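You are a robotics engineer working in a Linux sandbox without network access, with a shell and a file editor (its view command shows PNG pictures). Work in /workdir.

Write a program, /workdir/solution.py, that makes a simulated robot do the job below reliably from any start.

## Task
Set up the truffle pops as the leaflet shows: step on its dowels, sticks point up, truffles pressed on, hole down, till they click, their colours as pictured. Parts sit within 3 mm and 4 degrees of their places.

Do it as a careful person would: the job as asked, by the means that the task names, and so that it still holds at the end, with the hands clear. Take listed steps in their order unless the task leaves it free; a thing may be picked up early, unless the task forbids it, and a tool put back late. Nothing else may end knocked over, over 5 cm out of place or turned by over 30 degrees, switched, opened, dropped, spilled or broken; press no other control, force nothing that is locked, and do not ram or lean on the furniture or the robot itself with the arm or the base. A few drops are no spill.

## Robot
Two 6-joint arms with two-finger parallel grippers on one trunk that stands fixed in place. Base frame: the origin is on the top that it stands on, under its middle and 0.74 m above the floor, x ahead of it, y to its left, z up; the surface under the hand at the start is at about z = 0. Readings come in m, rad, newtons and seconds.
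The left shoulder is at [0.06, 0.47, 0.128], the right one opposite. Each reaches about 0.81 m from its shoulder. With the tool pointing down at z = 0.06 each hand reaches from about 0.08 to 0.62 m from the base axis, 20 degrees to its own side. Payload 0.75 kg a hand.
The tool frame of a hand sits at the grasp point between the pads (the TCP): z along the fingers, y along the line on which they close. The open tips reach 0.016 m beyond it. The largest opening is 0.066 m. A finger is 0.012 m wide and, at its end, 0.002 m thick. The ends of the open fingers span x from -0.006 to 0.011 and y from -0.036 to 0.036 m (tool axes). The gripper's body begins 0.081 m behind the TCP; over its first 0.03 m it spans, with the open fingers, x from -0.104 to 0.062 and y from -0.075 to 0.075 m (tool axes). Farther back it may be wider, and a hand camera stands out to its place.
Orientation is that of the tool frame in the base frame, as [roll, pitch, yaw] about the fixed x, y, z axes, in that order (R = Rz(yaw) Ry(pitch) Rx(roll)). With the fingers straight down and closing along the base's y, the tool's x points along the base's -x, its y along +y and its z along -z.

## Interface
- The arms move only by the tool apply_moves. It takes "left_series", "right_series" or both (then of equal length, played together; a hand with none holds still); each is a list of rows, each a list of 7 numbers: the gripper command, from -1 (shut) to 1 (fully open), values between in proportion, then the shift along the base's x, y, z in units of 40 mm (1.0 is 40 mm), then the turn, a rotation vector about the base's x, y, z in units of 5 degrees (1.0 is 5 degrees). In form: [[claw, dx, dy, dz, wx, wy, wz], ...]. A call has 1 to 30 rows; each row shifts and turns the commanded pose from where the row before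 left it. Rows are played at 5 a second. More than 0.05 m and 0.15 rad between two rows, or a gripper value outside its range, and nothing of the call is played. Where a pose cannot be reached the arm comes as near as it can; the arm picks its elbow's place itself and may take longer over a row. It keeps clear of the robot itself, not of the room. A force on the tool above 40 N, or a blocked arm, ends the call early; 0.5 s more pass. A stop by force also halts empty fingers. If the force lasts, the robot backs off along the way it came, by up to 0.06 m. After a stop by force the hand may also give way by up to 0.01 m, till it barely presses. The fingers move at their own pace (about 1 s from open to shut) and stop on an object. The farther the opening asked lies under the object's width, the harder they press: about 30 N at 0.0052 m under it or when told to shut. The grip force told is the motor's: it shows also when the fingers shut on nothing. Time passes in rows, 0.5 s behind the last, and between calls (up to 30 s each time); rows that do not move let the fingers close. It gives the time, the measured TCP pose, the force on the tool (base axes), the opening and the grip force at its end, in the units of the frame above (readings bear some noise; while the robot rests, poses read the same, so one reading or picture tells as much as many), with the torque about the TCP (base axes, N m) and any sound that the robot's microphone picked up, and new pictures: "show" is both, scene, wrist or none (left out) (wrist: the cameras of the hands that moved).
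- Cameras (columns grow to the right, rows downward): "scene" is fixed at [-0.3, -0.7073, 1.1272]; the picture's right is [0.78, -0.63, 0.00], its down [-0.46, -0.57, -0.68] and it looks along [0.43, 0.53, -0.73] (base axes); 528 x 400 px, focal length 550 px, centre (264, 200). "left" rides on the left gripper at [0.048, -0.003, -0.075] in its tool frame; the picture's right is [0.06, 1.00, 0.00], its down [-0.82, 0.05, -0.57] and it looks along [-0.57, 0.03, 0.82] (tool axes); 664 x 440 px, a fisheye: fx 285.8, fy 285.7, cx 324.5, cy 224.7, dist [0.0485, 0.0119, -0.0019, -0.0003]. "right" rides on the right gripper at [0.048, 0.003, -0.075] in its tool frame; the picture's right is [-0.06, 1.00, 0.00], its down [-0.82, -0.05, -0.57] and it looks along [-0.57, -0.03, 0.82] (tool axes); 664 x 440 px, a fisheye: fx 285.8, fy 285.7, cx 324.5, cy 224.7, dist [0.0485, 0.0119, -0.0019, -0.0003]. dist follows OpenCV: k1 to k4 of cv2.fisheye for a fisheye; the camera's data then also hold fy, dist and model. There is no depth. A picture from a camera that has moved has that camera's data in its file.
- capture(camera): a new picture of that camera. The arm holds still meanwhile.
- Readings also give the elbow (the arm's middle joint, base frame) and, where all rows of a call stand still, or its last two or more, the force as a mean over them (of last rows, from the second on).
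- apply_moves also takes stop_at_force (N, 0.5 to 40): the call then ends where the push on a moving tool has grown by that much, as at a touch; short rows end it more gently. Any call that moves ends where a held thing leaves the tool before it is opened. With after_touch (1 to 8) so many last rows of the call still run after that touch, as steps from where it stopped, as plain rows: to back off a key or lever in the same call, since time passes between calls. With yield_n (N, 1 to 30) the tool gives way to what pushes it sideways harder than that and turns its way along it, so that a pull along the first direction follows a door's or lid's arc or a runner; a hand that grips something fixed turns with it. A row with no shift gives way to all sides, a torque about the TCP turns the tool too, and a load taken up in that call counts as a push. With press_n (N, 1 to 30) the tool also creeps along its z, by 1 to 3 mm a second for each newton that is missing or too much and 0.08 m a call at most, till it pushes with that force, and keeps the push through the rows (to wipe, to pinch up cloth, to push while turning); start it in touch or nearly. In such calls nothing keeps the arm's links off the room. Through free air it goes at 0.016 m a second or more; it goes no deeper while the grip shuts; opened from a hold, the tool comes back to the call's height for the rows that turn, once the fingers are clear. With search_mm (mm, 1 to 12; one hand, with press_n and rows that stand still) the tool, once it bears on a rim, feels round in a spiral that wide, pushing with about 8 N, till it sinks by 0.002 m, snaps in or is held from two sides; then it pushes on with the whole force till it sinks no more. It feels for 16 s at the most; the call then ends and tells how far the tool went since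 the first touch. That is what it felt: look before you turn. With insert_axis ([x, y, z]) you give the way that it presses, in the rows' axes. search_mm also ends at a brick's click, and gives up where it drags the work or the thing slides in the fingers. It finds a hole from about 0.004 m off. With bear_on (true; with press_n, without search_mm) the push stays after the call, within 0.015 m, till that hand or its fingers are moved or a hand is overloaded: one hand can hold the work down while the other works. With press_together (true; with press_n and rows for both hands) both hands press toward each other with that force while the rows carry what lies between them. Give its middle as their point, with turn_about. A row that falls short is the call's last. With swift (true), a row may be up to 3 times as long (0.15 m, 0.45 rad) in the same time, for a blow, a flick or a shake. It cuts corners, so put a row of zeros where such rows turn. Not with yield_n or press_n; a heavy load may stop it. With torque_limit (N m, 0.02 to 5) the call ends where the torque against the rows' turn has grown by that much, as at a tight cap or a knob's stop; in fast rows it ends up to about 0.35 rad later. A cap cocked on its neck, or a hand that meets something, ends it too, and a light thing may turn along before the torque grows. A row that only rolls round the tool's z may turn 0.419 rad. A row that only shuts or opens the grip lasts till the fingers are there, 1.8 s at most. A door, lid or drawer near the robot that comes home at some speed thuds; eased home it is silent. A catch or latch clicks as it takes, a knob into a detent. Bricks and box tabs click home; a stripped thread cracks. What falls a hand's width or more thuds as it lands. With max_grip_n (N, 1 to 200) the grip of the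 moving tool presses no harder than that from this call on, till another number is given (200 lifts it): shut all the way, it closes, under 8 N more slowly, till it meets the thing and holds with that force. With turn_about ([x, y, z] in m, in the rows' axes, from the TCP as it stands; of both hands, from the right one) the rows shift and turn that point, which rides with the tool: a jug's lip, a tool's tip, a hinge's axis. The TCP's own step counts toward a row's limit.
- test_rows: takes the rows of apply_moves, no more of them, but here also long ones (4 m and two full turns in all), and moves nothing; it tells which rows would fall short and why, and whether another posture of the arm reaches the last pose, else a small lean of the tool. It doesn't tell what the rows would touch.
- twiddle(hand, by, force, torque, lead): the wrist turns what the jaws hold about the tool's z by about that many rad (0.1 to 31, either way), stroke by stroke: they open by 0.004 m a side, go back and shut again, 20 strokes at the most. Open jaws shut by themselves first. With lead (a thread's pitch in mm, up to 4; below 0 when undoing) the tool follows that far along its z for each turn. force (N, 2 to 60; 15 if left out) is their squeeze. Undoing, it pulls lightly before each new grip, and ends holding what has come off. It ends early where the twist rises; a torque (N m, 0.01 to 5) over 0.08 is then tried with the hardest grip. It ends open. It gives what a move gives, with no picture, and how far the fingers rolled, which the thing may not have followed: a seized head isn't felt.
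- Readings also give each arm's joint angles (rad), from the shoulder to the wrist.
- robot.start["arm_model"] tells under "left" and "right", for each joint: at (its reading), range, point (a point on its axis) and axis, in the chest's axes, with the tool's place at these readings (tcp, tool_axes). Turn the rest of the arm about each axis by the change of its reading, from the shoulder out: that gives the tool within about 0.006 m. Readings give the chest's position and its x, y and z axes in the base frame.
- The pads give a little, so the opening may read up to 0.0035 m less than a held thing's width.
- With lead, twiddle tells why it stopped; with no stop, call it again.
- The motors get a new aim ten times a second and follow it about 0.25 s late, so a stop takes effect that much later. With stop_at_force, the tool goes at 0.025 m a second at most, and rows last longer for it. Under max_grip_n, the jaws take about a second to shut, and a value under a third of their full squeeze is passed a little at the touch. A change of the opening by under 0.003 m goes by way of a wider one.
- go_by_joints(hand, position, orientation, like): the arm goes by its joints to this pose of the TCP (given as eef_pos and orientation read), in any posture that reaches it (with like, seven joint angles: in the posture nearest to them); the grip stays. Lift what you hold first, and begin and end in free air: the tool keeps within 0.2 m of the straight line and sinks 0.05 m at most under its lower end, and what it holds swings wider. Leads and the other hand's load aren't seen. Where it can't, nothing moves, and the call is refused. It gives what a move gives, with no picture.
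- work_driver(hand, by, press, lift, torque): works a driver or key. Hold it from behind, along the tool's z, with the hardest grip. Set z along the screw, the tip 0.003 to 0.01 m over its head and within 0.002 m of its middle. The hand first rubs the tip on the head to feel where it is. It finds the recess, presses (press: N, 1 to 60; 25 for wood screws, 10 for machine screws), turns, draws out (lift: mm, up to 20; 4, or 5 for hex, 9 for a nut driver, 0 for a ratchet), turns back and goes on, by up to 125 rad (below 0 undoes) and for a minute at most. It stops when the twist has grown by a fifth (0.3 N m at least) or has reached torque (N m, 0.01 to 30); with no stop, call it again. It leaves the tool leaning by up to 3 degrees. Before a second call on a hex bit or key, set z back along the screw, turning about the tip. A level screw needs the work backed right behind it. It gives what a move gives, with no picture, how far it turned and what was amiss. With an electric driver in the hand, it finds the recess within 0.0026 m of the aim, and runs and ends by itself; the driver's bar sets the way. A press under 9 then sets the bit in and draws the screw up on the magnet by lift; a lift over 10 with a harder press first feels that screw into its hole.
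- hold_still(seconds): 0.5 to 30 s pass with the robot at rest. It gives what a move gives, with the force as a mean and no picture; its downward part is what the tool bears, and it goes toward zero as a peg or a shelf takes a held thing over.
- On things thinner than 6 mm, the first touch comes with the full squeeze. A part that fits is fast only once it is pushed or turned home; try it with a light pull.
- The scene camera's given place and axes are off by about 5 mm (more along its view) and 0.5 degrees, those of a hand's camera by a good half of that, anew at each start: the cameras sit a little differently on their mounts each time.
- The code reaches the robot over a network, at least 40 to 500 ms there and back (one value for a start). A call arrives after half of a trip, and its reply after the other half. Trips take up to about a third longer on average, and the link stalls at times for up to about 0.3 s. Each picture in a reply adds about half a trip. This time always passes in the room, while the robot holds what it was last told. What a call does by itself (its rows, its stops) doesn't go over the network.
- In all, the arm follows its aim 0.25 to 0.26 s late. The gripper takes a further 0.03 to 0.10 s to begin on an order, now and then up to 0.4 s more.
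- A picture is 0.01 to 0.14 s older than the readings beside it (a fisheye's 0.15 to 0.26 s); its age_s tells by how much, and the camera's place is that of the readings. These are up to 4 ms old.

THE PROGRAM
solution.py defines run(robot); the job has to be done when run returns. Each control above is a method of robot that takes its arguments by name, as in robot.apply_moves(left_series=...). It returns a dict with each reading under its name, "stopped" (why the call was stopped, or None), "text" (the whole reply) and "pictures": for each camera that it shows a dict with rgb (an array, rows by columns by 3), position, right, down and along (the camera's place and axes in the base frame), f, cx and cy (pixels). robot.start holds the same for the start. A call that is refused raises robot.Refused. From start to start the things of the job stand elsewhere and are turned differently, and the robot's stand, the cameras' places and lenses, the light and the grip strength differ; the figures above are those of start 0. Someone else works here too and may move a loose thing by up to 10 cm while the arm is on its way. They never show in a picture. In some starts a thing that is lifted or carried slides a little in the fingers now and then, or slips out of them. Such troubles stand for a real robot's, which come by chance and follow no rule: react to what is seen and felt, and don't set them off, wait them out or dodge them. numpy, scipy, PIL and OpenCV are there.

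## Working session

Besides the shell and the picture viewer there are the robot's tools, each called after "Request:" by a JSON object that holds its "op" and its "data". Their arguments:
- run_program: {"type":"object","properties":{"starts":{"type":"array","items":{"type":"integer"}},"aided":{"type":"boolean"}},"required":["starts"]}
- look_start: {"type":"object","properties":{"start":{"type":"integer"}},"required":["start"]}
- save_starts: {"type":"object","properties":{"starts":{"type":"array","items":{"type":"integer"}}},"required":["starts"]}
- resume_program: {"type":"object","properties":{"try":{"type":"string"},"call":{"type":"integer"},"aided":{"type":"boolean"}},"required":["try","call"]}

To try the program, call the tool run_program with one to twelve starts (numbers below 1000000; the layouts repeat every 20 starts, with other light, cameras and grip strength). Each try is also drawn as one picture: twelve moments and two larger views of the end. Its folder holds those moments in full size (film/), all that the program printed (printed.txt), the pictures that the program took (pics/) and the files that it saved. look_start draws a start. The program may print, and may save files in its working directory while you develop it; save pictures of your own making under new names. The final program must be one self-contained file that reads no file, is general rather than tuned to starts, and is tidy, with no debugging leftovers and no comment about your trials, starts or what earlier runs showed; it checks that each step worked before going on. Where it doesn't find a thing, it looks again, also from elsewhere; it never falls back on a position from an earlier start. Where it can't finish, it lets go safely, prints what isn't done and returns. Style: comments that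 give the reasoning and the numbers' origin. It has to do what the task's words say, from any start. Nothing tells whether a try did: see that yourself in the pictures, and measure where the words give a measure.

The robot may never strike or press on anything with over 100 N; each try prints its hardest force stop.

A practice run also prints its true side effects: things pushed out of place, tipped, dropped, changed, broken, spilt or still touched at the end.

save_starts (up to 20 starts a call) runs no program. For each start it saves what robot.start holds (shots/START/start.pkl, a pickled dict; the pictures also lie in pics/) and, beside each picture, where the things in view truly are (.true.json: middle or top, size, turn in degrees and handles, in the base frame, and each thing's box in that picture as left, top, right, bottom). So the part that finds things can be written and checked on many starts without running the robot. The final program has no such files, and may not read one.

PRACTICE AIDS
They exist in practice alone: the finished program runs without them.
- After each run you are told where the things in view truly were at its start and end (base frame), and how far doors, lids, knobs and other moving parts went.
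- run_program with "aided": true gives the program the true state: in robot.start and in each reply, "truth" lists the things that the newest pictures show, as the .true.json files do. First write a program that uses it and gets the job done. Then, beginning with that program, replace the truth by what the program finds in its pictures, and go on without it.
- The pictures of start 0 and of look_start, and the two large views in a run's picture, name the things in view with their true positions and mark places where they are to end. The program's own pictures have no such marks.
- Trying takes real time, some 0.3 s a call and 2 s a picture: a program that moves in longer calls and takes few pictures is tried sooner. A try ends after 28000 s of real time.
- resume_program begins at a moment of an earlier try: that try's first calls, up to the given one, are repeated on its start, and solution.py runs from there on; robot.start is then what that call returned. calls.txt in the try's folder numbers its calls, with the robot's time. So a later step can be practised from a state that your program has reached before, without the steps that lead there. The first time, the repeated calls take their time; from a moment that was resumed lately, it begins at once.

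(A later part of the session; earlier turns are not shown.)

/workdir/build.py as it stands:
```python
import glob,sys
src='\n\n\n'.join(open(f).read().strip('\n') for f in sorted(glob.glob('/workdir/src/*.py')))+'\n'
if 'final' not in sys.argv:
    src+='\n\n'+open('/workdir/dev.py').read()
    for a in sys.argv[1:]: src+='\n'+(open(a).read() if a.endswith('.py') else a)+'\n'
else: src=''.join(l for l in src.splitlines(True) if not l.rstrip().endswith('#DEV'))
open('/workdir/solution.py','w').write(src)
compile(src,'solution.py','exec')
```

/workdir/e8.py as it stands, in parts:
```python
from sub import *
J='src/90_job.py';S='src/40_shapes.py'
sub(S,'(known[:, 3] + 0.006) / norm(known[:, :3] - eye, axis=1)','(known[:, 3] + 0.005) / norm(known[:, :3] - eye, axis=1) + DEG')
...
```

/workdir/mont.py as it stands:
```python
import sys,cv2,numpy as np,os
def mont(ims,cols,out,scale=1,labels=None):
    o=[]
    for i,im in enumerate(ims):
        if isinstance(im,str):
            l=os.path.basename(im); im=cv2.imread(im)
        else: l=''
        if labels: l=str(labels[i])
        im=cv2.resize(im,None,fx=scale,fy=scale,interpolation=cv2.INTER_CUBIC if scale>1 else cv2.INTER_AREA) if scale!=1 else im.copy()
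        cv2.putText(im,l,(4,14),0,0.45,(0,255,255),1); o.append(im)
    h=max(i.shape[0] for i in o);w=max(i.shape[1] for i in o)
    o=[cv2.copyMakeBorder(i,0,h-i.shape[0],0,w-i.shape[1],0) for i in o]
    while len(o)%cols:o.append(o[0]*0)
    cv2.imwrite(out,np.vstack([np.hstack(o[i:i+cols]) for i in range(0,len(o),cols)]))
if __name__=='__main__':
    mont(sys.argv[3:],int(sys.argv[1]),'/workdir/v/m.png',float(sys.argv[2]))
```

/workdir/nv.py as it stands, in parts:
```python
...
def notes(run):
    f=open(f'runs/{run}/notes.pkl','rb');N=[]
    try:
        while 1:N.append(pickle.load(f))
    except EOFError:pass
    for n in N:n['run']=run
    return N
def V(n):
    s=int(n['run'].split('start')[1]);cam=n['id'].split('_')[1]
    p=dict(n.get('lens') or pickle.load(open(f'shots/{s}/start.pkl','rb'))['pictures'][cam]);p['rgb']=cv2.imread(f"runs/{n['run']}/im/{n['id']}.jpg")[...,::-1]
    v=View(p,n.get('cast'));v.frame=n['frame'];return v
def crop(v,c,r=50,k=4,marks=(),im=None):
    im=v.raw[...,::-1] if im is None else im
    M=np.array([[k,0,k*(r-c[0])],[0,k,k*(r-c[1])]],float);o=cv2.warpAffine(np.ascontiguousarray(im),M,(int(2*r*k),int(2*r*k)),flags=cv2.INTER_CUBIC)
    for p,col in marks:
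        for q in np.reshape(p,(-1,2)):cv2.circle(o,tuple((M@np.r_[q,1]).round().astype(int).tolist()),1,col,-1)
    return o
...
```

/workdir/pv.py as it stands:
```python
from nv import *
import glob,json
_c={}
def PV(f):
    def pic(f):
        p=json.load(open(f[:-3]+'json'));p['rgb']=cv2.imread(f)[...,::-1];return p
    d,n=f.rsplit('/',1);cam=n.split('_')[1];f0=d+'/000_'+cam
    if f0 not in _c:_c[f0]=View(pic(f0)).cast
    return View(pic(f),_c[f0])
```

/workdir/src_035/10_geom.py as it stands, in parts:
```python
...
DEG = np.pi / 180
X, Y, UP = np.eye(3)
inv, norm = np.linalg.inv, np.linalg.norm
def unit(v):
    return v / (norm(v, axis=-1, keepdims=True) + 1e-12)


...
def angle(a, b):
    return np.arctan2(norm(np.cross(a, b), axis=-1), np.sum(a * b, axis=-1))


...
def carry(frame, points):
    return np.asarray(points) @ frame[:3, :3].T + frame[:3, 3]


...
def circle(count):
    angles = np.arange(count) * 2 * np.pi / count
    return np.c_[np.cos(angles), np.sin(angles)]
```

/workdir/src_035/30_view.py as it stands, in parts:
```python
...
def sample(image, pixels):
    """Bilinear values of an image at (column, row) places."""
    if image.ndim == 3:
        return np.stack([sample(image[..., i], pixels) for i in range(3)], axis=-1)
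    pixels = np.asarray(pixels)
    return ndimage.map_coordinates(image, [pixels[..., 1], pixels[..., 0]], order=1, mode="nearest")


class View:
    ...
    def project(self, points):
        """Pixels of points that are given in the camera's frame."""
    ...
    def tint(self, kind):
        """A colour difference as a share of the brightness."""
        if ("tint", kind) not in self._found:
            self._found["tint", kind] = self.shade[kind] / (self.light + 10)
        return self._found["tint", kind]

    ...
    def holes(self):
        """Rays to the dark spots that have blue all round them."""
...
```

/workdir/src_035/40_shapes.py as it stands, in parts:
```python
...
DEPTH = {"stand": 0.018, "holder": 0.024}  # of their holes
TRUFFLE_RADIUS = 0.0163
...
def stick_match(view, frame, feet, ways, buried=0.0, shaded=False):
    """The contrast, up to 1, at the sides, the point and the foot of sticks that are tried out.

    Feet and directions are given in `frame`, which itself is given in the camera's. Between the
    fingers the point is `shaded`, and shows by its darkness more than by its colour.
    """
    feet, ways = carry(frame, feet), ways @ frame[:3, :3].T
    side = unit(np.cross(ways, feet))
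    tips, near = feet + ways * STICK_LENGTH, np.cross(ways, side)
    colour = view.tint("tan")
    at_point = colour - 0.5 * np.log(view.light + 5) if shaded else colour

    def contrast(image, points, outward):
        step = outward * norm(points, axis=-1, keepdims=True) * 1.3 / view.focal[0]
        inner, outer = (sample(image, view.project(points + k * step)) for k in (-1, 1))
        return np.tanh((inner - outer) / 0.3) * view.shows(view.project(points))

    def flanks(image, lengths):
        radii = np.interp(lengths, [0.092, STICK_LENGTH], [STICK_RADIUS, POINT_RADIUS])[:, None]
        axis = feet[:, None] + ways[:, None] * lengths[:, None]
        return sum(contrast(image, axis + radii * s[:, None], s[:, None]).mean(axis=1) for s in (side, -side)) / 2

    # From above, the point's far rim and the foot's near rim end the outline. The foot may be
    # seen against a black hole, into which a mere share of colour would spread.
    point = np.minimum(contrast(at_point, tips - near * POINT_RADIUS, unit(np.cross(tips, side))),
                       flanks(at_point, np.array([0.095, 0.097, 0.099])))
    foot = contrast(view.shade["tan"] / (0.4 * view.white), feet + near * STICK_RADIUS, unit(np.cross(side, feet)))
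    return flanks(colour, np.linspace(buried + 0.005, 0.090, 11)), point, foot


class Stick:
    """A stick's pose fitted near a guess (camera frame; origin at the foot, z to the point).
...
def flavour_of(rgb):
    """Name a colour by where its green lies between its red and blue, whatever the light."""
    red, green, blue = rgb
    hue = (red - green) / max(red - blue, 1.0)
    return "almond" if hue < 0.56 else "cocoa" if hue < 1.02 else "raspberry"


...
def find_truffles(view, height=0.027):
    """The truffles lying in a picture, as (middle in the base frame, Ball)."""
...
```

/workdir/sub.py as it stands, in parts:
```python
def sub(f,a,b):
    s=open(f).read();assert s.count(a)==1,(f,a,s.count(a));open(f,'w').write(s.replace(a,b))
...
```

View /workdir/v/m.png

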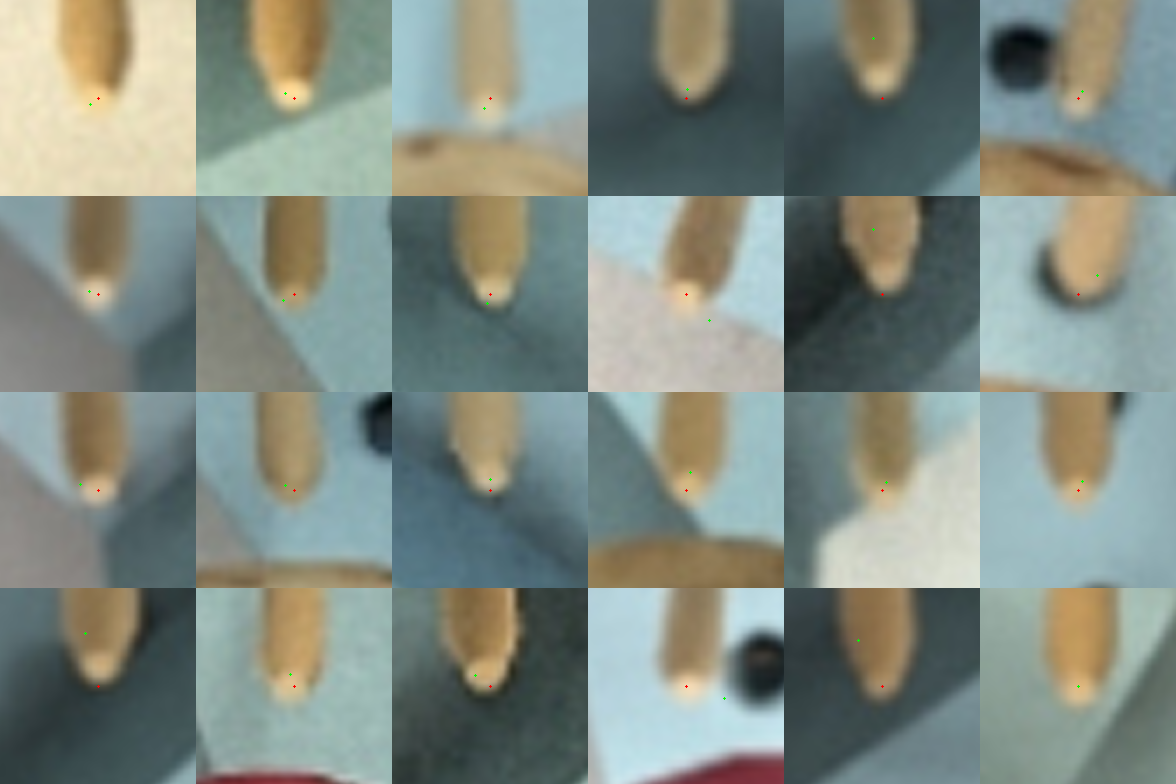

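```bash
cd /workdir && python3 - <<'E'
from sub import *
f='src/40_shapes.py'
sub(f,'''    colour = view.tint("tan")
    at_point = colour - 0.5 * np.log(view.light + 5) if shaded else colour
''','''    # At the ends a mere share of colour won't do: it spreads by a millimetre into shadows and holes.
    colour, plain = view.tint("tan"), view.shade["tan"] / view.white
    at_point = colour - 0.5 * np.log(view.light + 5) if shaded else plain / 0.65
''')
sub(f,'''    # From above, the point's far rim and the foot's near rim end the outline. The foot may be
    # seen against a black hole, into which a mere share of colour would spread.
''','''    # From above, the point's far rim and the foot's near rim end the outline.
''')
sub(f,'contrast(view.shade["tan"] / (0.4 * view.white), feet','contrast(plain / 0.4, feet')
E
python3 build.py; cat > t_pt3.py <<'E'
from nv import *
import glob,re,os
T=[];S=[];D=[]
for d in sorted(glob.glob('runs/03[45]_*')):
    A=notes(d[5:]);first=min(int(n['id'][:4]) for n in A if n['tag']=='rims')
    S+=[n for n in A if n['tag']=='point' and int(n['id'][:4])>first]
for n in S:
    v=V(n);P=lambda F:v.project(carry(F,UP*.1))
    s=Stick(v,n['T0'],DEPTH['stand']/2,((0.07,20),(0.07,20),(0,0)),DEPTH['stand'])
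    away=-unit(inv(n['T0'])[:3,3]*[1,1,0]);o=lambda F:carry(inv(n['T0'])@F,UP*.1)@away*1000
    D.append([o(n['T']),o(s.pose),s.sides,s.point])
    T.append(crop(v,P(n['T']),14,7,[(P(n['T']),(255,0,0)),(P(s.pose),(0,0,255)),(P(n['T0']),(0,255,0))]))
D=np.array(D);d=D[:,1]-D[:,0];print(len(D),np.percentile(np.c_[D,d],[0,5,25,50,75,95,100],axis=0).round(2))
o=np.argsort(d);T=[T[i] for i in list(o[:6])+list(o[8:32:4])+list(o[-6:])]
cv2.imwrite('v/m.png',np.vstack([np.hstack(T[i:i+6]) for i in range(0,18,6)]))
E
python3 t_pt3.py
```

```text
197 [[-4.2  -4.2   0.39  0.01 -1.55]
 [-1.78 -1.39  0.42  0.36 -1.13]
 [-0.19 -0.35  0.47  0.43 -0.68]
 [ 0.32  0.2   0.5   0.47 -0.22]
 [ 0.92  0.86  0.54  0.52  0.  ]
 [ 3.98  3.33  0.59  0.59  0.63]
 [ 5.17  4.31  0.62  0.68  1.79]]
```

View /workdir/v/m.png

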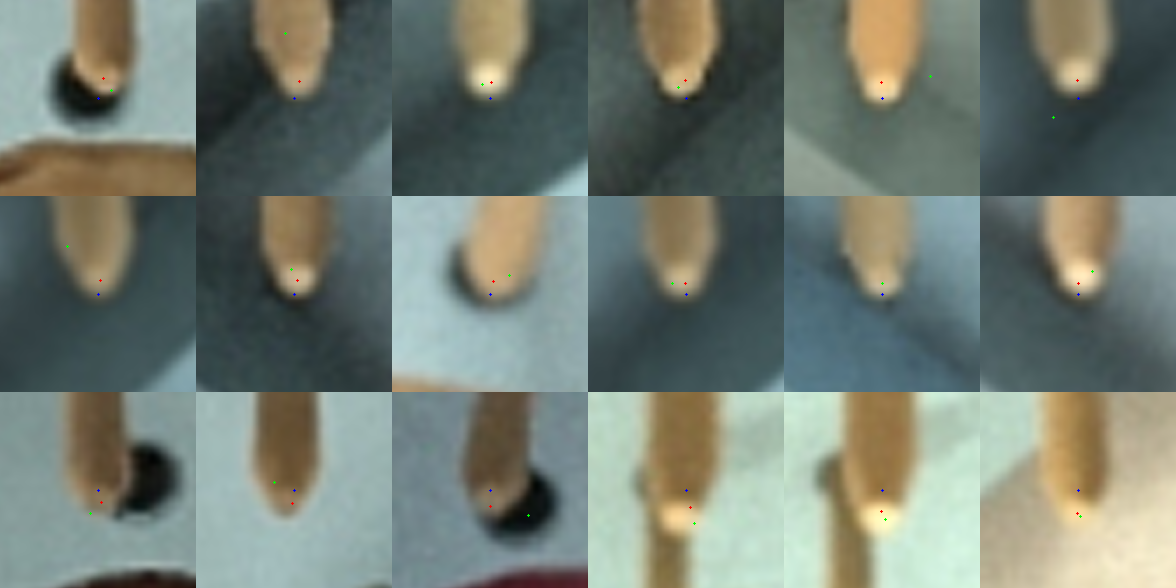

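```bash
cd /workdir && python3 build.py final && awk 'length>120' solution.py; grep -n -i -E "DEV|say\(|note\(|truth|open\(|pickle" solution.py; python3 -m pyflakes solution.py 2>&1 | head; python3 -c "import solution"; wc -l solution.py; cp solution.py final_036.py; rm -rf src_036; cp -r src src_036; head -40 solution.py; grep -n -i -E "#.*(trial|start [0-9]|runs?\b|earlier|practice)" solution.py
```

```text
python3.13: No module named pyflakes
2376 solution.py
"""Sets up the truffle pops as the leaflet shows: the step, eight sticks, then eight truffles.

The hands lie millimetres and degrees from their readings, and the force readings are mostly
friction, while the holes leave less than a millimetre of play. So the work is done by eye: the
hand's camera measures the part in the fingers and the place for it in one and the same picture.

Each step is checked by the fingers' opening, a picture or the click. One that fails raises
Setback; the hands then draw back, look afresh for whatever has moved or fallen, and go on from
what they find.
"""

import itertools

import cv2
import numpy as np
from scipy import ndimage
from scipy.spatial import KDTree
from scipy.spatial.transform import Rotation

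# ---------------------------------------------------------------------------
# Geometry. Lengths are in m and poses are 4 x 4 matrices.
# ---------------------------------------------------------------------------

DEG = np.pi / 180
X, Y, UP = np.eye(3)
inv, norm = np.linalg.inv, np.linalg.norm


def unit(v):
    return v / (norm(v, axis=-1, keepdims=True) + 1e-12)


def turn(vector):
    """Rotation matrix of a rotation vector."""
    return cv2.Rodrigues(np.asarray(vector, float))[0]


def turn_of(matrix):
    """Rotation vector of a rotation matrix."""
    return Rotation.from_matrix(matrix).as_rotvec()
```

Request:
{"op": "run_program", "data": {"starts": [310,311,312,313,314,315,316,317,318,319,321,327]}}

```text
start 310: the program ran to its end; ended at 1127 s after 462 calls; force stops 0; side effects: none; picture: runs/036_start310/film.png
truly, at the start (base frame, m): pop stand middle [0.228, -0.041, 0.033], turned -1.0 degrees; upper step middle [0.435, 0.018, 0.029], turned -90.0 degrees; pop stick middle [0.356, 0.321, 0.07], turned -90.0 degrees; pop stick middle [0.355, 0.279, 0.07], turned -90.0 degrees; pop stick middle [0.355, 0.237, 0.07], turned -90.0 degrees; pop stick middle [0.355, 0.195, 0.07], turned -90.0 degrees; pop stick middle [0.406, 0.321, 0.07], turned -90.0 degrees; pop stick middle [0.405, 0.279, 0.07], turned -90.0 degrees; pop stick middle [0.405, 0.237, 0.07], turned -90.0 degrees; pop stick middle [0.405, 0.195, 0.07], turned -90.0 degrees; raspberry truffle middle [0.229, 0.15, 0.029], turned -41.0 degrees; cocoa truffle middle [0.391, -0.264, 0.033], turned 61.0 degrees; almond truffle middle [0.325, -0.431, 0.015], turned -21.0 degrees; raspberry truffle middle [0.492, -0.391, 0.029], turned 4.0 degrees; almond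 truffle middle [0.286, -0.311, 0.029], turned -7.0 degrees; raspberry truffle middle [0.374, -0.43, 0.015], turned 141.0 degrees
truly, at the end (base frame, m): pop stand middle [0.229, -0.042, 0.033], turned 0.0 degrees; upper step middle [0.229, -0.013, 0.054], turned 0.0 degrees; pop stick middle [0.307, -0.013, 0.102], turned -106.0 degrees; pop stick middle [0.253, -0.013, 0.101], turned -89.0 degrees; pop stick middle [0.199, -0.011, 0.1], turned -105.0 degrees; pop stick middle [0.145, -0.012, 0.099], turned -122.0 degrees; pop stick middle [0.308, -0.07, 0.072], turned -89.0 degrees; pop stick middle [0.254, -0.072, 0.071], turned -90.0 degrees; pop stick middle [0.2, -0.069, 0.07], turned -134.0 degrees; pop stick middle [0.146, -0.07, 0.069], turned -150.0 degrees; raspberry truffle middle [0.197, -0.01, 0.15], turned -130.0 degrees; cocoa truffle middle [0.199, -0.068, 0.12], turned 171.0 degrees; almond truffle middle [0.253, -0.073, 0.121], turned -62.0 degrees; raspberry truffle middle [0.143, -0.068, 0.119], turned 66.0 degrees; almond truffle middle [0.304, -0.013, 0.151], turned 51.0 degrees; raspberry truffle middle [0.306, -0.068, 0.121], turned 122.0 degrees
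Setback: the raspberry truffle isn't where it was.
The truffle pops are set up.

start 311: the program ran to its end; ended at 965 s after 402 calls; force stops 0; side effects: none; picture: runs/036_start311/film.png
truly, at the start (base frame, m): pop stand middle [0.299, 0.072, 0.034], turned -90.0 degrees; upper step middle [0.439, 0.072, 0.029], turned -90.0 degrees; pop stick middle [0.359, 0.375, 0.07], turned -90.0 degrees; pop stick middle [0.359, 0.333, 0.07], turned -90.0 degrees; pop stick middle [0.359, 0.291, 0.07], turned -90.0 degrees; pop stick middle [0.359, 0.249, 0.07], turned -90.0 degrees; pop stick middle [0.409, 0.375, 0.07], turned -90.0 degrees; pop stick middle [0.409, 0.333, 0.07], turned -90.0 degrees; pop stick middle [0.409, 0.291, 0.07], turned -90.0 degrees; pop stick middle [0.409, 0.249, 0.07], turned -90.0 degrees; raspberry truffle middle [0.485, -0.222, 0.029], turned 96.0 degrees; cocoa truffle middle [0.486, -0.081, 0.029], turned -105.0 degrees; almond truffle middle [0.36, -0.225, 0.033], turned -134.0 degrees; raspberry truffle middle [0.493, 0.027, 0.029], turned -89.0 degrees; almond truffle middle [0.473, -0.34, 0.029], turned -96.0 degrees; raspberry truffle middle [0.214, 0.029, 0.029], turned 89.0 degrees
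truly, at the end (base frame, m): pop stand middle [0.299, 0.072, 0.034], turned -90.0 degrees; upper step middle [0.328, 0.072, 0.055], turned -90.0 degrees; pop stick middle [0.327, -0.007, 0.102], turned -87.0 degrees; pop stick middle [0.329, 0.045, 0.102], turned -90.0 degrees; pop stick middle [0.326, 0.099, 0.102], turned -89.0 degrees; pop stick middle [0.33, 0.153, 0.102], turned -105.0 degrees; pop stick middle [0.268, 0.153, 0.072], turned -90.0 degrees; pop stick middle [0.271, 0.1, 0.072], turned -90.0 degrees; pop stick middle [0.271, 0.047, 0.072], turned -60.0 degrees; pop stick middle [0.271, -0.008, 0.072], turned -90.0 degrees; raspberry truffle middle [0.272, -0.008, 0.121], turned 125.0 degrees; cocoa truffle middle [0.332, 0.045, 0.151], turned -77.0 degrees; almond truffle middle [0.332, 0.153, 0.151], turned -119.0 degrees; raspberry truffle middle [0.266, 0.153, 0.121], turned -89.0 degrees; almond truffle middle [0.327, -0.005, 0.151], turned -37.0 degrees; raspberry truffle middle [0.324, 0.099, 0.151], turned 14.0 degrees
The truffle pops are set up.

start 312: the program ran to its end; ended at 1073 s after 410 calls; force stops 0; side effects: none; picture: runs/036_start312/film.png
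truly, at the start (base frame, m): pop stand middle [0.218, -0.004, 0.034], turned 65.0 degrees; upper step middle [0.377, -0.009, 0.029], turned -106.0 degrees; pop stick middle [0.347, 0.27, 0.07], turned -90.0 degrees; pop stick middle [0.347, 0.228, 0.07], turned -90.0 degrees; pop stick middle [0.347, 0.186, 0.07], turned -90.0 degrees; pop stick middle [0.347, 0.144, 0.07], turned -90.0 degrees; pop stick middle [0.397, 0.27, 0.07], turned -90.0 degrees; pop stick middle [0.397, 0.228, 0.07], turned -90.0 degrees; pop stick middle [0.397, 0.186, 0.07], turned -90.0 degrees; pop stick middle [0.397, 0.144, 0.07], turned -90.0 degrees; raspberry truffle middle [0.471, -0.329, 0.029], turned -171.0 degrees; cocoa truffle middle [0.203, -0.181, 0.029], turned 69.0 degrees; almond truffle middle [0.332, -0.348, 0.033], turned 159.0 degrees; raspberry truffle middle [0.232, -0.261, 0.029], turned 27.0 degrees; almond truffle middle [0.439, -0.476, 0.015], turned 178.0 degrees; raspberry truffle middle [0.342, -0.488, 0.015], turned 113.0 degrees
truly, at the end (base frame, m): pop stand middle [0.216, -0.004, 0.034], turned 66.0 degrees; upper step middle [0.188, 0.008, 0.054], turned -114.0 degrees; pop stick middle [0.172, -0.016, 0.1], turned -110.0 degrees; pop stick middle [0.205, -0.09, 0.072], turned -171.0 degrees; pop stick middle [0.227, -0.04, 0.073], turned -140.0 degrees; pop stick middle [0.249, 0.009, 0.074], turned -83.0 degrees; pop stick middle [0.272, 0.058, 0.075], turned -99.0 degrees; raspberry truffle middle [0.199, -0.089, 0.121], turned -68.0 degrees; cocoa truffle middle [0.222, -0.04, 0.122], turned 149.0 degrees; almond truffle middle [0.212, 0.082, 0.152], turned -137.0 degrees; raspberry truffle middle [0.167, -0.016, 0.149], turned 67.0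 degrees; almond truffle middle [0.244, 0.009, 0.123], turned 6.0 degrees; raspberry truffle middle [0.267, 0.059, 0.125], turned -75.0 degrees; cocoa truffle middle [0.189, 0.033, 0.151], turned 118.0 degrees; almond truffle middle [0.145, -0.065, 0.148], turned -71.0 degrees; chilling tray middle [0.374, -0.301, 0.02], turned -90.0 degrees
Setback: the raspberry truffle isn't where it was.
The truffle pops are set up.

start 313: the program ran to its end; ended at 1385 s after 512 calls; force stops 0; side effects: none; picture: runs/036_start313/film.png
truly, at the start (base frame, m): pop stand middle [0.21, 0.04, 0.033], turned 136.0 degrees; upper step middle [0.464, 0.047, 0.029], turned -115.0 degrees; pop stick middle [0.357, 0.356, 0.07], turned -90.0 degrees; pop stick middle [0.357, 0.314, 0.07], turned -90.0 degrees; pop stick middle [0.357, 0.272, 0.07], turned -90.0 degrees; pop stick middle [0.357, 0.23, 0.07], turned -90.0 degrees; pop stick middle [0.407, 0.356, 0.07], turned -90.0 degrees; pop stick middle [0.407, 0.314, 0.07], turned -90.0 degrees; pop stick middle [0.407, 0.272, 0.07], turned -90.0 degrees; pop stick middle [0.407, 0.23, 0.07], turned -90.0 degrees; raspberry truffle middle [0.357, -0.217, 0.033], turned -58.0 degrees; cocoa truffle middle [0.259, -0.289, 0.029], turned 165.0 degrees; almond truffle middle [0.492, -0.264, 0.029], turned 17.0 degrees; raspberry truffle middle [0.299, -0.127, 0.029], turned -107.0 degrees; almond truffle middle [0.437, -0.272, 0.033], turned -54.0 degrees; raspberry truffle middle [0.498, -0.176, 0.029], turned 112.0 degrees
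truly, at the end (base frame, m): pop stand middle [0.21, 0.039, 0.033], turned 137.0 degrees; upper step middle [0.189, 0.018, 0.053], turned -43.0 degrees; pop stick middle [0.245, -0.036, 0.102], turned -148.0 degrees; pop stick middle [0.206, 0.001, 0.101], turned -105.0 degrees; pop stick middle [0.167, 0.038, 0.1], turned -106.0 degrees; pop stick middle [0.127, 0.075, 0.098], turned -151.0 degrees; pop stick middle [0.207, 0.08, 0.071], turned -74.0 degrees; pop stick middle [0.246, 0.043, 0.072], turned -103.0 degrees; pop stick middle [0.285, 0.004, 0.073], turned -73.0 degrees; raspberry truffle middle [0.282, 0.003, 0.123], turned -89.0 degrees; cocoa truffle middle [0.164, 0.04, 0.149], turned -180.0 degrees; almond truffle middle [0.124, 0.077, 0.148], turned 107.0 degrees; raspberry truffle middle [0.203, 0.003, 0.15], turned 0.0 degrees; almond truffle middle [0.242, -0.035, 0.151], turned 53.0 degrees; raspberry truffle middle [0.164, 0.118, 0.119], turned 63.0 degrees; cocoa truffle middle [0.242, 0.043, 0.121], turned 73.0 degrees
Setback: the almond truffle isn't where it was.
Setback: the almond truffle isn't where it was.
The truffle pops are set up.

start 314: the program ran to its end; ended at 957 s after 389 calls; force stops 0; side effects: none; picture: runs/036_start314/film.png
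truly, at the start (base frame, m): pop stand middle [0.289, -0.031, 0.034], turned -89.0 degrees; upper step middle [0.429, -0.028, 0.029], turned -89.0 degrees; pop stick middle [0.343, 0.273, 0.07], turned -89.0 degrees; pop stick middle [0.344, 0.231, 0.07], turned -89.0 degrees; pop stick middle [0.345, 0.189, 0.07], turned -89.0 degrees; pop stick middle [0.346, 0.147, 0.07], turned -89.0 degrees; pop stick middle [0.393, 0.274, 0.07], turned -89.0 degrees; pop stick middle [0.394, 0.232, 0.07], turned -89.0 degrees; pop stick middle [0.395, 0.19, 0.07], turned -89.0 degrees; pop stick middle [0.396, 0.148, 0.07], turned -89.0 degrees; raspberry truffle middle [0.413, -0.359, 0.033], turned 112.0 degrees; cocoa truffle middle [0.483, -0.197, 0.029], turned 74.0 degrees; almond truffle middle [0.462, -0.475, 0.015], turned -107.0 degrees; raspberry truffle middle [0.273, -0.407, 0.029], turned 174.0 degrees; almond truffle middle [0.485, -0.011, 0.029], turned -158.0 degrees; raspberry truffle middle [0.387, -0.487, 0.015], turned -122.0 degrees
truly, at the end (base frame, m): pop stand middle [0.289, -0.031, 0.034], turned -89.0 degrees; upper step middle [0.318, -0.03, 0.055], turned -89.0 degrees; pop stick middle [0.319, -0.11, 0.102], turned -85.0 degrees; pop stick middle [0.32, -0.058, 0.102], turned -122.0 degrees; pop stick middle [0.319, -0.005, 0.102], turned -105.0 degrees; pop stick middle [0.316, 0.052, 0.102], turned -104.0 degrees; pop stick middle [0.263, -0.113, 0.072], turned -135.0 degrees; pop stick middle [0.262, -0.058, 0.072], turned -119.0 degrees; pop stick middle [0.261, -0.006, 0.072], turned -126.0 degrees; pop stick middle [0.257, 0.05, 0.072], turned -59.0 degrees; raspberry truffle middle [0.32, -0.006, 0.151], turned 159.0 degrees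; cocoa truffle middle [0.323, -0.058, 0.151], turned 99.0 degrees; almond truffle middle [0.264, -0.057, 0.121], turned 13.0 degrees; raspberry truffle middle [0.264, -0.112, 0.121], turned 97.0 degrees; almond truffle middle [0.316, 0.055, 0.151], turned -112.0 degrees; raspberry truffle middle [0.255, 0.051, 0.121], turned -46.0 degrees
Setback: the raspberry truffle isn't where it was.
The truffle pops are set up.

start 315: the program ran to its end; ended at 1303 s after 439 calls; force stops 0; side effects: none; picture: runs/036_start315/film.png
truly, at the start (base frame, m): pop stand middle [0.21, 0.027, 0.034], turned 27.0 degrees; upper step middle [0.383, 0.034, 0.029], turned -91.0 degrees; pop stick middle [0.306, 0.338, 0.07], turned -91.0 degrees; pop stick middle [0.305, 0.296, 0.07], turned -91.0 degrees; pop stick middle [0.305, 0.254, 0.07], turned -91.0 degrees; pop stick middle [0.304, 0.212, 0.07], turned -91.0 degrees; pop stick middle [0.356, 0.337, 0.07], turned -91.0 degrees; pop stick middle [0.355, 0.295, 0.07], turned -91.0 degrees; pop stick middle [0.355, 0.253, 0.07], turned -91.0 degrees; pop stick middle [0.354, 0.211, 0.07], turned -91.0 degrees; raspberry truffle middle [0.421, -0.131, 0.029], turned 38.0 degrees; cocoa truffle middle [0.318, -0.202, 0.033], turned -132.0 degrees; almond truffle middle [0.434, -0.204, 0.029], turned -47.0 degrees; raspberry truffle middle [0.161, -0.104, 0.029], turned -169.0 degrees; almond truffle middle [0.207, -0.187, 0.03], turned 136.0 degrees; raspberry truffle middle [0.239, -0.298, 0.029], turned -82.0 degrees
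truly, at the end (base frame, m): pop stand middle [0.21, 0.027, 0.034], turned 27.0 degrees; upper step middle [0.196, 0.053, 0.055], turned -153.0 degrees; pop stick middle [0.123, 0.018, 0.102], turned -149.0 degrees; pop stick middle [0.171, 0.042, 0.102], turned -110.0 degrees; pop stick middle [0.218, 0.066, 0.102], turned -93.0 degrees; pop stick middle [0.267, 0.091, 0.102], turned -109.0 degrees; pop stick middle [0.294, 0.04, 0.072], turned -121.0 degrees; pop stick middle [0.245, 0.015, 0.072], turned -82.0 degrees; pop stick middle [0.197, -0.01, 0.072], turned -93.0 degrees; pop stick middle [0.151, -0.034, 0.072], turned -92.0 degrees; raspberry truffle middle [0.292, 0.041, 0.122], turned 97.0 degrees; cocoa truffle middle [0.216, 0.066, 0.151], turned -120.0 degrees; almond truffle middle [0.121, 0.02, 0.151], turned -31.0 degrees; raspberry truffle middle [0.17, 0.044, 0.151], turned 113.0 degrees; almond truffle middle [0.264, 0.091, 0.151], turned 137.0 degrees; raspberry truffle middle [0.152, -0.032, 0.121], turned 171.0 degrees
Setback: the step isn't where it was.
The truffle pops are set up.

start 316: the program ran to its end; ended at 1224 s after 495 calls; force stops 0; side effects: none; picture: runs/036_start316/film.png
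truly, at the start (base frame, m): pop stand middle [0.272, 0.116, 0.034], turned -47.0 degrees; upper step middle [0.424, 0.092, 0.029], turned -91.0 degrees; pop stick middle [0.348, 0.396, 0.07], turned -91.0 degrees; pop stick middle [0.347, 0.354, 0.07], turned -91.0 degrees; pop stick middle [0.347, 0.312, 0.07], turned -91.0 degrees; pop stick middle [0.346, 0.27, 0.07], turned -91.0 degrees; pop stick middle [0.398, 0.395, 0.07], turned -91.0 degrees; pop stick middle [0.397, 0.353, 0.07], turned -91.0 degrees; pop stick middle [0.397, 0.311, 0.07], turned -91.0 degrees; pop stick middle [0.396, 0.269, 0.07], turned -91.0 degrees; raspberry truffle middle [0.286, -0.051, 0.029], turned 104.0 degrees; cocoa truffle middle [0.26, -0.226, 0.029], turned 60.0 degrees; almond truffle middle [0.491, -0.252, 0.029], turned -73.0 degrees; raspberry truffle middle [0.242, -0.107, 0.029], turned 79.0 degrees; almond truffle middle [0.332, -0.188, 0.033], turned 133.0 degrees; raspberry truffle middle [0.266, -0.308, 0.029], turned -179.0 degrees
truly, at the end (base frame, m): pop stand middle [0.272, 0.116, 0.034], turned -47.0 degrees; upper step middle [0.293, 0.136, 0.055], turned -47.0 degrees; pop stick middle [0.238, 0.193, 0.102], turned -124.0 degrees; pop stick middle [0.306, 0.035, 0.072], turned -91.0 degrees; pop stick middle [0.269, 0.078, 0.072], turned -122.0 degrees; pop stick middle [0.196, 0.157, 0.072], turned -137.0 degrees; pop stick middle [0.346, 0.075, 0.102], turned -82.0 degrees; raspberry truffle middle [0.271, 0.153, 0.151], turned 71.0 degrees; cocoa truffle middle [0.309, 0.113, 0.151], turned 105.0 degrees; almond truffle middle [0.237, 0.191, 0.151], turned 8.0 degrees; raspberry truffle middle [0.197, 0.159, 0.121], turned 166.0 degrees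; almond truffle middle [0.27, 0.08, 0.121], turned -141.0 degrees; raspberry truffle middle [0.306, 0.034, 0.121], turned 179.0 degrees; cocoa truffle middle [0.235, 0.118, 0.121], turned 164.0 degrees; almond truffle middle [0.344, 0.074, 0.151], turned 85.0 degrees; stick holder middle [0.367, 0.334, 0.028], turned -91.0 degrees
Setback: the almond truffle isn't where it was.
The truffle pops are set up.

start 317: the program ran to its end; ended at 1214 s after 477 calls; force stops 0; side effects: none; picture: runs/036_start317/film.png
truly, at the start (base frame, m): pop stand middle [0.216, 0.113, 0.034], turned -68.0 degrees; upper step middle [0.479, 0.195, 0.029], turned 93.0 degrees; pop stick middle [0.359, 0.363, 0.07], turned -90.0 degrees; pop stick middle [0.359, 0.321, 0.07], turned -90.0 degrees; pop stick middle [0.359, 0.279, 0.07], turned -90.0 degrees; pop stick middle [0.359, 0.237, 0.07], turned -90.0 degrees; pop stick middle [0.409, 0.363, 0.07], turned -90.0 degrees; pop stick middle [0.409, 0.321, 0.07], turned -90.0 degrees; pop stick middle [0.409, 0.279, 0.07], turned -90.0 degrees; pop stick middle [0.409, 0.237, 0.07], turned -90.0 degrees; raspberry truffle middle [0.344, -0.178, 0.033], turned -107.0 degrees; cocoa truffle middle [0.243, -0.056, 0.029], turned -26.0 degrees; almond truffle middle [0.449, -0.487, 0.016], turned 53.0 degrees; raspberry truffle middle [0.422, -0.032, 0.029], turned -107.0 degrees; almond truffle middle [0.483, -0.132, 0.029], turned -74.0 degrees; raspberry truffle middle [0.393, -0.248, 0.033], turned 178.0 degrees
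truly, at the end (base frame, m): pop stand middle [0.216, 0.113, 0.034], turned -68.0 degrees; upper step middle [0.243, 0.124, 0.055], turned 112.0 degrees; pop stick middle [0.212, 0.201, 0.102], turned -129.0 degrees; pop stick middle [0.232, 0.15, 0.102], turned -63.0 degrees; pop stick middle [0.221, 0.028, 0.072], turned -99.0 degrees; pop stick middle [0.201, 0.078, 0.072], turned -114.0 degrees; pop stick middle [0.161, 0.177, 0.072], turned -159.0 degrees; pop stick middle [0.253, 0.101, 0.102], turned -68.0 degrees; pop stick middle [0.272, 0.05, 0.102], turned -85.0 degrees; raspberry truffle middle [0.163, 0.176, 0.121], turned 21.0 degrees; cocoa truffle middle [0.183, 0.128, 0.121], turned -49.0 degrees; almond truffle middle [0.203, 0.079, 0.121], turned -68.0 degrees; raspberry truffle middle [0.23, 0.151, 0.151], turned -113.0 degrees; almond truffle middle [0.211, 0.203, 0.151], turned -7.0 degrees; raspberry truffle middle [0.222, 0.03, 0.121], turned -146.0 degrees; cocoa truffle middle [0.252, 0.103, 0.151], turned 147.0 degrees
The truffle pops are set up.

start 318: the program ran to its end; ended at 1060 s after 407 calls; force stops 0; side effects: none; picture: runs/036_start318/film.png
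truly, at the start (base frame, m): pop stand middle [0.227, -0.036, 0.034], turned -62.0 degrees; upper step middle [0.492, -0.044, 0.029], turned 93.0 degrees; pop stick middle [0.35, 0.273, 0.07], turned -90.0 degrees; pop stick middle [0.35, 0.231, 0.07], turned -90.0 degrees; pop stick middle [0.35, 0.189, 0.07], turned -90.0 degrees; pop stick middle [0.35, 0.147, 0.07], turned -90.0 degrees; pop stick middle [0.4, 0.273, 0.07], turned -90.0 degrees; pop stick middle [0.4, 0.231, 0.07], turned -90.0 degrees; pop stick middle [0.4, 0.189, 0.07], turned -90.0 degrees; pop stick middle [0.4, 0.147, 0.07], turned -90.0 degrees; raspberry truffle middle [0.275, -0.197, 0.029], turned -130.0 degrees; cocoa truffle middle [0.466, -0.205, 0.03], turned -27.0 degrees; almond truffle middle [0.492, -0.442, 0.029], turned -47.0 degrees; raspberry truffle middle [0.397, -0.438, 0.03], turned 103.0 degrees; almond truffle middle [0.367, -0.335, 0.033], turned -15.0 degrees; raspberry truffle middle [0.226, -0.28, 0.029], turned 148.0 degrees
truly, at the end (base frame, m): pop stand middle [0.228, -0.036, 0.034], turned -62.0 degrees; upper step middle [0.254, -0.023, 0.055], turned 118.0 degrees; pop stick middle [0.292, -0.093, 0.102], turned -93.0 degrees; pop stick middle [0.268, -0.046, 0.102], turned -105.0 degrees; pop stick middle [0.243, 0.002, 0.102], turned -96.0 degrees; pop stick middle [0.218, 0.05, 0.102], turned -107.0 degrees; pop stick middle [0.241, -0.121, 0.072], turned -137.0 degrees; pop stick middle [0.215, -0.072, 0.072], turned -123.0 degrees; pop stick middle [0.192, -0.026, 0.072], turned -130.0 degrees; pop stick middle [0.163, 0.022, 0.072], turned -123.0 degrees; raspberry truffle middle [0.245, 0.002, 0.151], turned -179.0 degrees; cocoa truffle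 middle [0.194, -0.026, 0.121], turned 46.0 degrees; almond truffle middle [0.216, -0.07, 0.121], turned -3.0 degrees; raspberry truffle middle [0.243, -0.121, 0.121], turned 87.0 degrees; almond truffle middle [0.22, 0.051, 0.151], turned 36.0 degrees; raspberry truffle middle [0.161, 0.023, 0.121], turned 132.0 degrees
Setback: the step isn't where it was.
The truffle pops are set up.

start 319: the program ran to its end; ended at 1014 s after 402 calls; force stops 0; side effects: none; picture: runs/036_start319/film.png
truly, at the start (base frame, m): pop stand middle [0.212, -0.045, 0.034], turned -122.0 degrees; upper step middle [0.437, -0.042, 0.029], turned -90.0 degrees; pop stick middle [0.355, 0.261, 0.07], turned -90.0 degrees; pop stick middle [0.356, 0.219, 0.07], turned -90.0 degrees; pop stick middle [0.356, 0.177, 0.07], turned -90.0 degrees; pop stick middle [0.356, 0.135, 0.07], turned -90.0 degrees; pop stick middle [0.405, 0.261, 0.07], turned -90.0 degrees; pop stick middle [0.406, 0.219, 0.07], turned -90.0 degrees; pop stick middle [0.406, 0.177, 0.07], turned -90.0 degrees; pop stick middle [0.406, 0.135, 0.07], turned -90.0 degrees; raspberry truffle middle [0.281, -0.355, 0.029], turned -170.0 degrees; cocoa truffle middle [0.28, -0.231, 0.029], turned -127.0 degrees; almond truffle middle [0.498, -0.134, 0.029], turned 119.0 degrees; raspberry truffle middle [0.36, -0.417, 0.033], turned -89.0 degrees; almond truffle middle [0.292, -0.417, 0.029], turned -106.0 degrees; raspberry truffle middle [0.479, -0.315, 0.029], turned 106.0 degrees
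truly, at the end (base frame, m): pop stand middle [0.212, -0.045, 0.034], turned -122.0 degrees; upper step middle [0.237, -0.06, 0.055], turned -122.0 degrees; pop stick middle [0.194, -0.127, 0.102], turned -91.0 degrees; pop stick middle [0.223, -0.081, 0.102], turned -121.0 degrees; pop stick middle [0.251, -0.035, 0.102], turned -120.0 degrees; pop stick middle [0.28, 0.011, 0.102], turned -109.0 degrees; pop stick middle [0.145, -0.097, 0.072], turned -139.0 degrees; pop stick middle [0.172, -0.051, 0.072], turned -121.0 degrees; pop stick middle [0.199, -0.007, 0.072], turned -107.0 degrees; pop stick middle [0.23, 0.041, 0.072], turned -92.0 degrees; raspberry truffle middle [0.232, 0.042, 0.121], turned 128.0 degrees; cocoa truffle middle [0.197, -0.007, 0.121], turned -160.0 degrees; almond truffle middle [0.171, -0.049, 0.121], turned 85.0 degrees; raspberry truffle middle [0.146, -0.095, 0.121], turned -166.0 degrees; almond truffle middle [0.193, -0.125, 0.151], turned -48.0 degrees; raspberry truffle middle [0.252, -0.033, 0.151], turned -179.0 degrees
Setback: the almond truffle isn't where it was.
Setback: the almond truffle isn't where it was.
The truffle pops are set up.

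start 321: the program ran to its end; ended at 1345 s after 570 calls; force stops 0; side effects: none; picture: runs/036_start321/film.png
truly, at the start (base frame, m): pop stand middle [0.199, -0.004, 0.034], turned -64.0 degrees; upper step middle [0.434, 0.062, 0.029], turned -99.0 degrees; pop stick middle [0.303, 0.301, 0.07], turned -91.0 degrees; pop stick middle [0.302, 0.259, 0.07], turned -91.0 degrees; pop stick middle [0.301, 0.217, 0.07], turned -91.0 degrees; pop stick middle [0.301, 0.175, 0.07], turned -91.0 degrees; pop stick middle [0.353, 0.301, 0.07], turned -91.0 degrees; pop stick middle [0.352, 0.259, 0.07], turned -91.0 degrees; pop stick middle [0.351, 0.217, 0.07], turned -91.0 degrees; pop stick middle [0.351, 0.175, 0.07], turned -91.0 degrees; raspberry truffle middle [0.229, -0.343, 0.029], turned -91.0 degrees; cocoa truffle middle [0.225, -0.232, 0.029], turned -146.0 degrees; almond truffle middle [0.244, -0.483, 0.016], turned -33.0 degrees; raspberry truffle middle [0.42, -0.323, 0.029], turned 4.0 degrees; almond truffle middle [0.162, -0.207, 0.029], turned -166.0 degrees; raspberry truffle middle [0.317, -0.289, 0.033], turned -78.0 degrees
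truly, at the end (base frame, m): pop stand middle [0.199, -0.004, 0.034], turned -64.0 degrees; upper step middle [0.225, 0.009, 0.055], turned -64.0 degrees; pop stick middle [0.261, -0.063, 0.102], turned -94.0 degrees; pop stick middle [0.235, -0.016, 0.102], turned -96.0 degrees; pop stick middle [0.215, 0.034, 0.102], turned -109.0 degrees; pop stick middle [0.191, 0.084, 0.102], turned -110.0 degrees; pop stick middle [0.209, -0.089, 0.072], turned -79.0 degrees; pop stick middle [0.184, -0.039, 0.072], turned -81.0 degrees; raspberry truffle middle [0.211, -0.088, 0.121], turned -171.0 degrees; cocoa truffle middle [0.159, 0.011, 0.121], turned -89.0 degrees; almond truffle middle [0.261, -0.061, 0.151], turned -104.0 degrees; raspberry truffle middle [0.217, 0.035, 0.151], turned 75.0 degrees; almond truffle middle [0.192, 0.086, 0.151], turned -97.0 degrees; raspberry truffle middle [0.136, 0.06, 0.121], turned -82.0 degrees; cocoa truffle middle [0.233, -0.016, 0.151], turned -1.0 degrees; almond truffle middle [0.184, -0.037, 0.121], turned -22.0 degrees
Setback: the raspberry truffle isn't where it was.
Setback: the almond truffle isn't where it was.
The truffle pops are set up.

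start 327: the program ran to its end; ended at 1228 s after 457 calls; force stops 0; side effects: none; picture: runs/036_start327/film.png
truly, at the start (base frame, m): pop stand middle [0.188, -0.163, 0.034], turned 86.0 degrees; upper step middle [0.389, -0.04, 0.029], turned -90.0 degrees; pop stick middle [0.309, 0.263, 0.07], turned -90.0 degrees; pop stick middle [0.309, 0.221, 0.07], turned -90.0 degrees; pop stick middle [0.309, 0.179, 0.07], turned -90.0 degrees; pop stick middle [0.309, 0.137, 0.07], turned -90.0 degrees; pop stick middle [0.359, 0.263, 0.07], turned -90.0 degrees; pop stick middle [0.359, 0.221, 0.07], turned -90.0 degrees; pop stick middle [0.359, 0.179, 0.07], turned -90.0 degrees; pop stick middle [0.359, 0.137, 0.07], turned -90.0 degrees; raspberry truffle middle [0.302, -0.09, 0.029], turned -69.0 degrees; cocoa truffle middle [0.381, -0.354, 0.033], turned 13.0 degrees; almond truffle middle [0.318, -0.143, 0.029], turned -89.0 degrees; raspberry truffle middle [0.459, -0.089, 0.029], turned -127.0 degrees; almond truffle middle [0.445, -0.309, 0.029], turned 18.0 degrees; raspberry truffle middle [0.428, -0.413, 0.029], turned -145.0 degrees
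truly, at the end (base frame, m): pop stand middle [0.188, -0.163, 0.034], turned 86.0 degrees; upper step middle [0.159, -0.161, 0.055], turned -94.0 degrees; pop stick middle [0.155, -0.243, 0.102], turned 26.0 degrees; pop stick middle [0.163, -0.134, 0.102], turned -93.0 degrees; pop stick middle [0.164, -0.079, 0.102], turned -125.0 degrees; pop stick middle [0.157, -0.186, 0.102], turned -175.0 degrees; pop stick middle [0.211, -0.247, 0.072], turned -69.0 degrees; pop stick middle [0.214, -0.191, 0.072], turned -103.0 degrees; pop stick middle [0.217, -0.138, 0.072], turned -123.0 degrees; pop stick middle [0.221, -0.084, 0.072], turned -124.0 degrees; raspberry truffle middle [0.156, -0.184, 0.151], turned -36.0 degrees; cocoa truffle middle [0.165, -0.134, 0.151], turned 70.0 degrees; almond truffle middle [0.162, -0.077, 0.151], turned -96.0 degrees; raspberry truffle middle [0.219, -0.083, 0.121], turned -11.0 degrees; almond truffle middle [0.156, -0.245, 0.151], turned -79.0 degrees; raspberry truffle middle [0.21, -0.248, 0.121], turned -14.0 degrees
The truffle pops are set up.
```

```bash
cd /workdir; for r in 021 025 027 028 034 035 036; do echo $r $(cat runs/${r}_*/printed.txt | grep -c "truffle isn't where"); done; ls runs/036_start313 runs/036_start313/film; cat ends.py | head -30; head -5 runs/036_start313/calls.txt | cut -c1-200; python3 mont.py 4 0.5 $(for d in runs/036_*; do ls $d/pics/*t.png | sort | tail -1; done)
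```

```text
021 11
025 4
027 1
028 34
034 6
035 1
036 10
runs/036_start313:
calls.txt
film
film.png
pics
printed.txt
solution.py

runs/036_start313/film:
00_0s.png
01_52s.png
02_91s.png
03_153s.png
04_221s.png
05_339s.png
06_473s.png
07_686s.png
08_808s.png
09_1002s.png
10_1176s.png
11_1385s.png
import sys,glob,cv2,numpy as np
ims=[]
for d in sorted(glob.glob(f'runs/{sys.argv[1]}_*')):
    im=cv2.imread(d+'/film.png');print(im.shape);break
1 4.1 s apply_moves
2 5.0 s apply_moves
3 9.4 s apply_moves
4 10.3 s apply_moves
5 10.8 s capture
```

View /workdir/v/m.png

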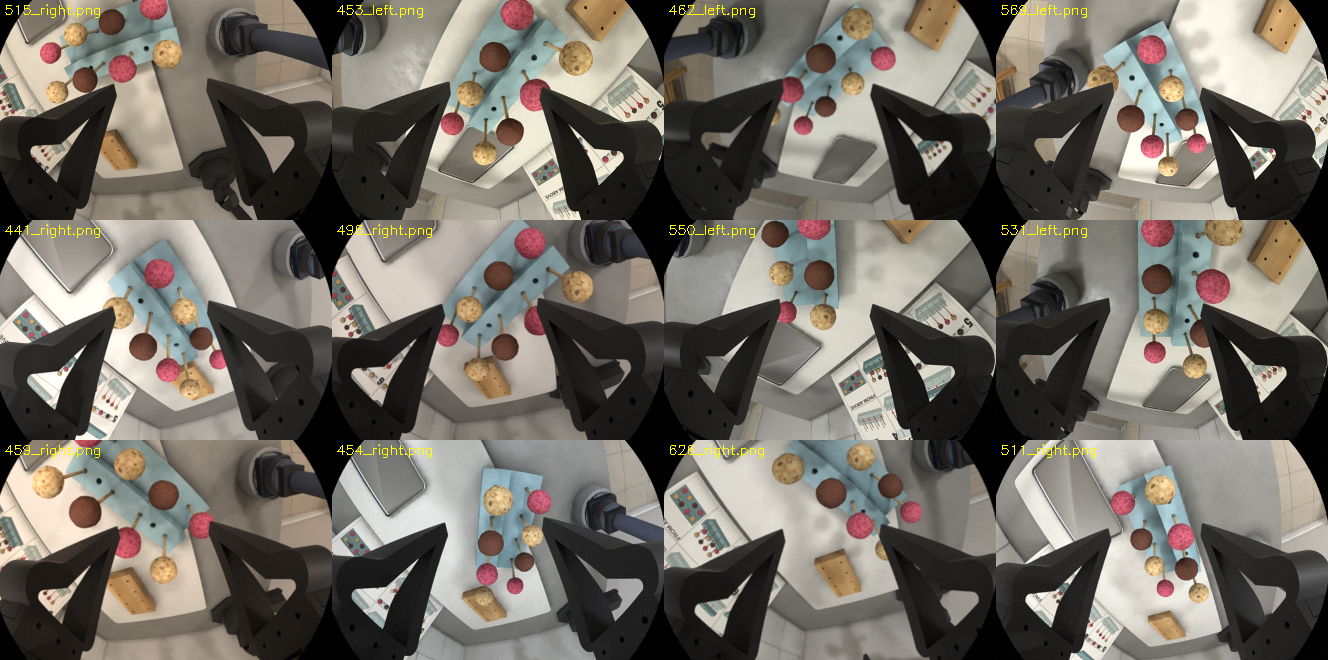

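```bash
cd /workdir && cat > t_fl.py <<'E'
from pv import *
from multiprocessing import Pool
def one(f):
    try:
        v=PV(f);out=[]
        for m,b in find_truffles(v):
            way=unit(b.middle);r=np.arcsin(TRUFFLE_RADIUS/norm(b.middle))
            disc=np.concatenate([circle(12)*s for s in(.25,.5,.7)]);disc=v.project(way)+disc*r*v.focal
            warm=np.maximum(sample(v.tint('warm'),disc),sample(v.tint('wood'),disc))>.12
            C=sample(v.soft,disc)[warm];share=np.mean([flavour_of(c)==b.flavour for c in C])
            if angle(m-v.frame[:3,3],-UP)<50*DEG and m[0]<.52:out.append((f,*v.project(way),b.cover,share,flavour_of(np.median(C,axis=0)),b.flavour))
        return out
    except Exception as e: return []
F=[f for s in(313,319,321,314) for f in sorted(glob.glob(f'runs/036_start{s}/pics/*t.png'))[2:]]
R=sum(Pool(2).map(one,F),[]);print(len(F),len(R),np.percentile([r[4] for r in R],[0,1,5,25,50]),sum(r[5]!=r[6] for r in R));T=[]
for r in sorted(R,key=lambda r:r[4])[:24]:
    im=cv2.imread(r[0]);c=cv2.getRectSubPix(im,(80,80),(float(r[1]),float(r[2])));c=cv2.resize(c,(160,160))
    cv2.putText(c,f'{r[0][14:17]} {r[0].split("/")[-1][:5]} {r[5][0]}>{r[6][0]}',(2,12),0,.45,(0,255,0));cv2.putText(c,f'v{r[4]:.2f} c{r[3]:.2f}',(2,154),0,.45,(0,255,0));T.append(c)
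cv2.imwrite('v/m.png',np.vstack([np.hstack(T[i:i+8]) for i in range(0,len(T),8)]))
E
python3 t_fl.py
```

```text
1215 681 [0.53 1.   1.   1.   1.  ] 1
```

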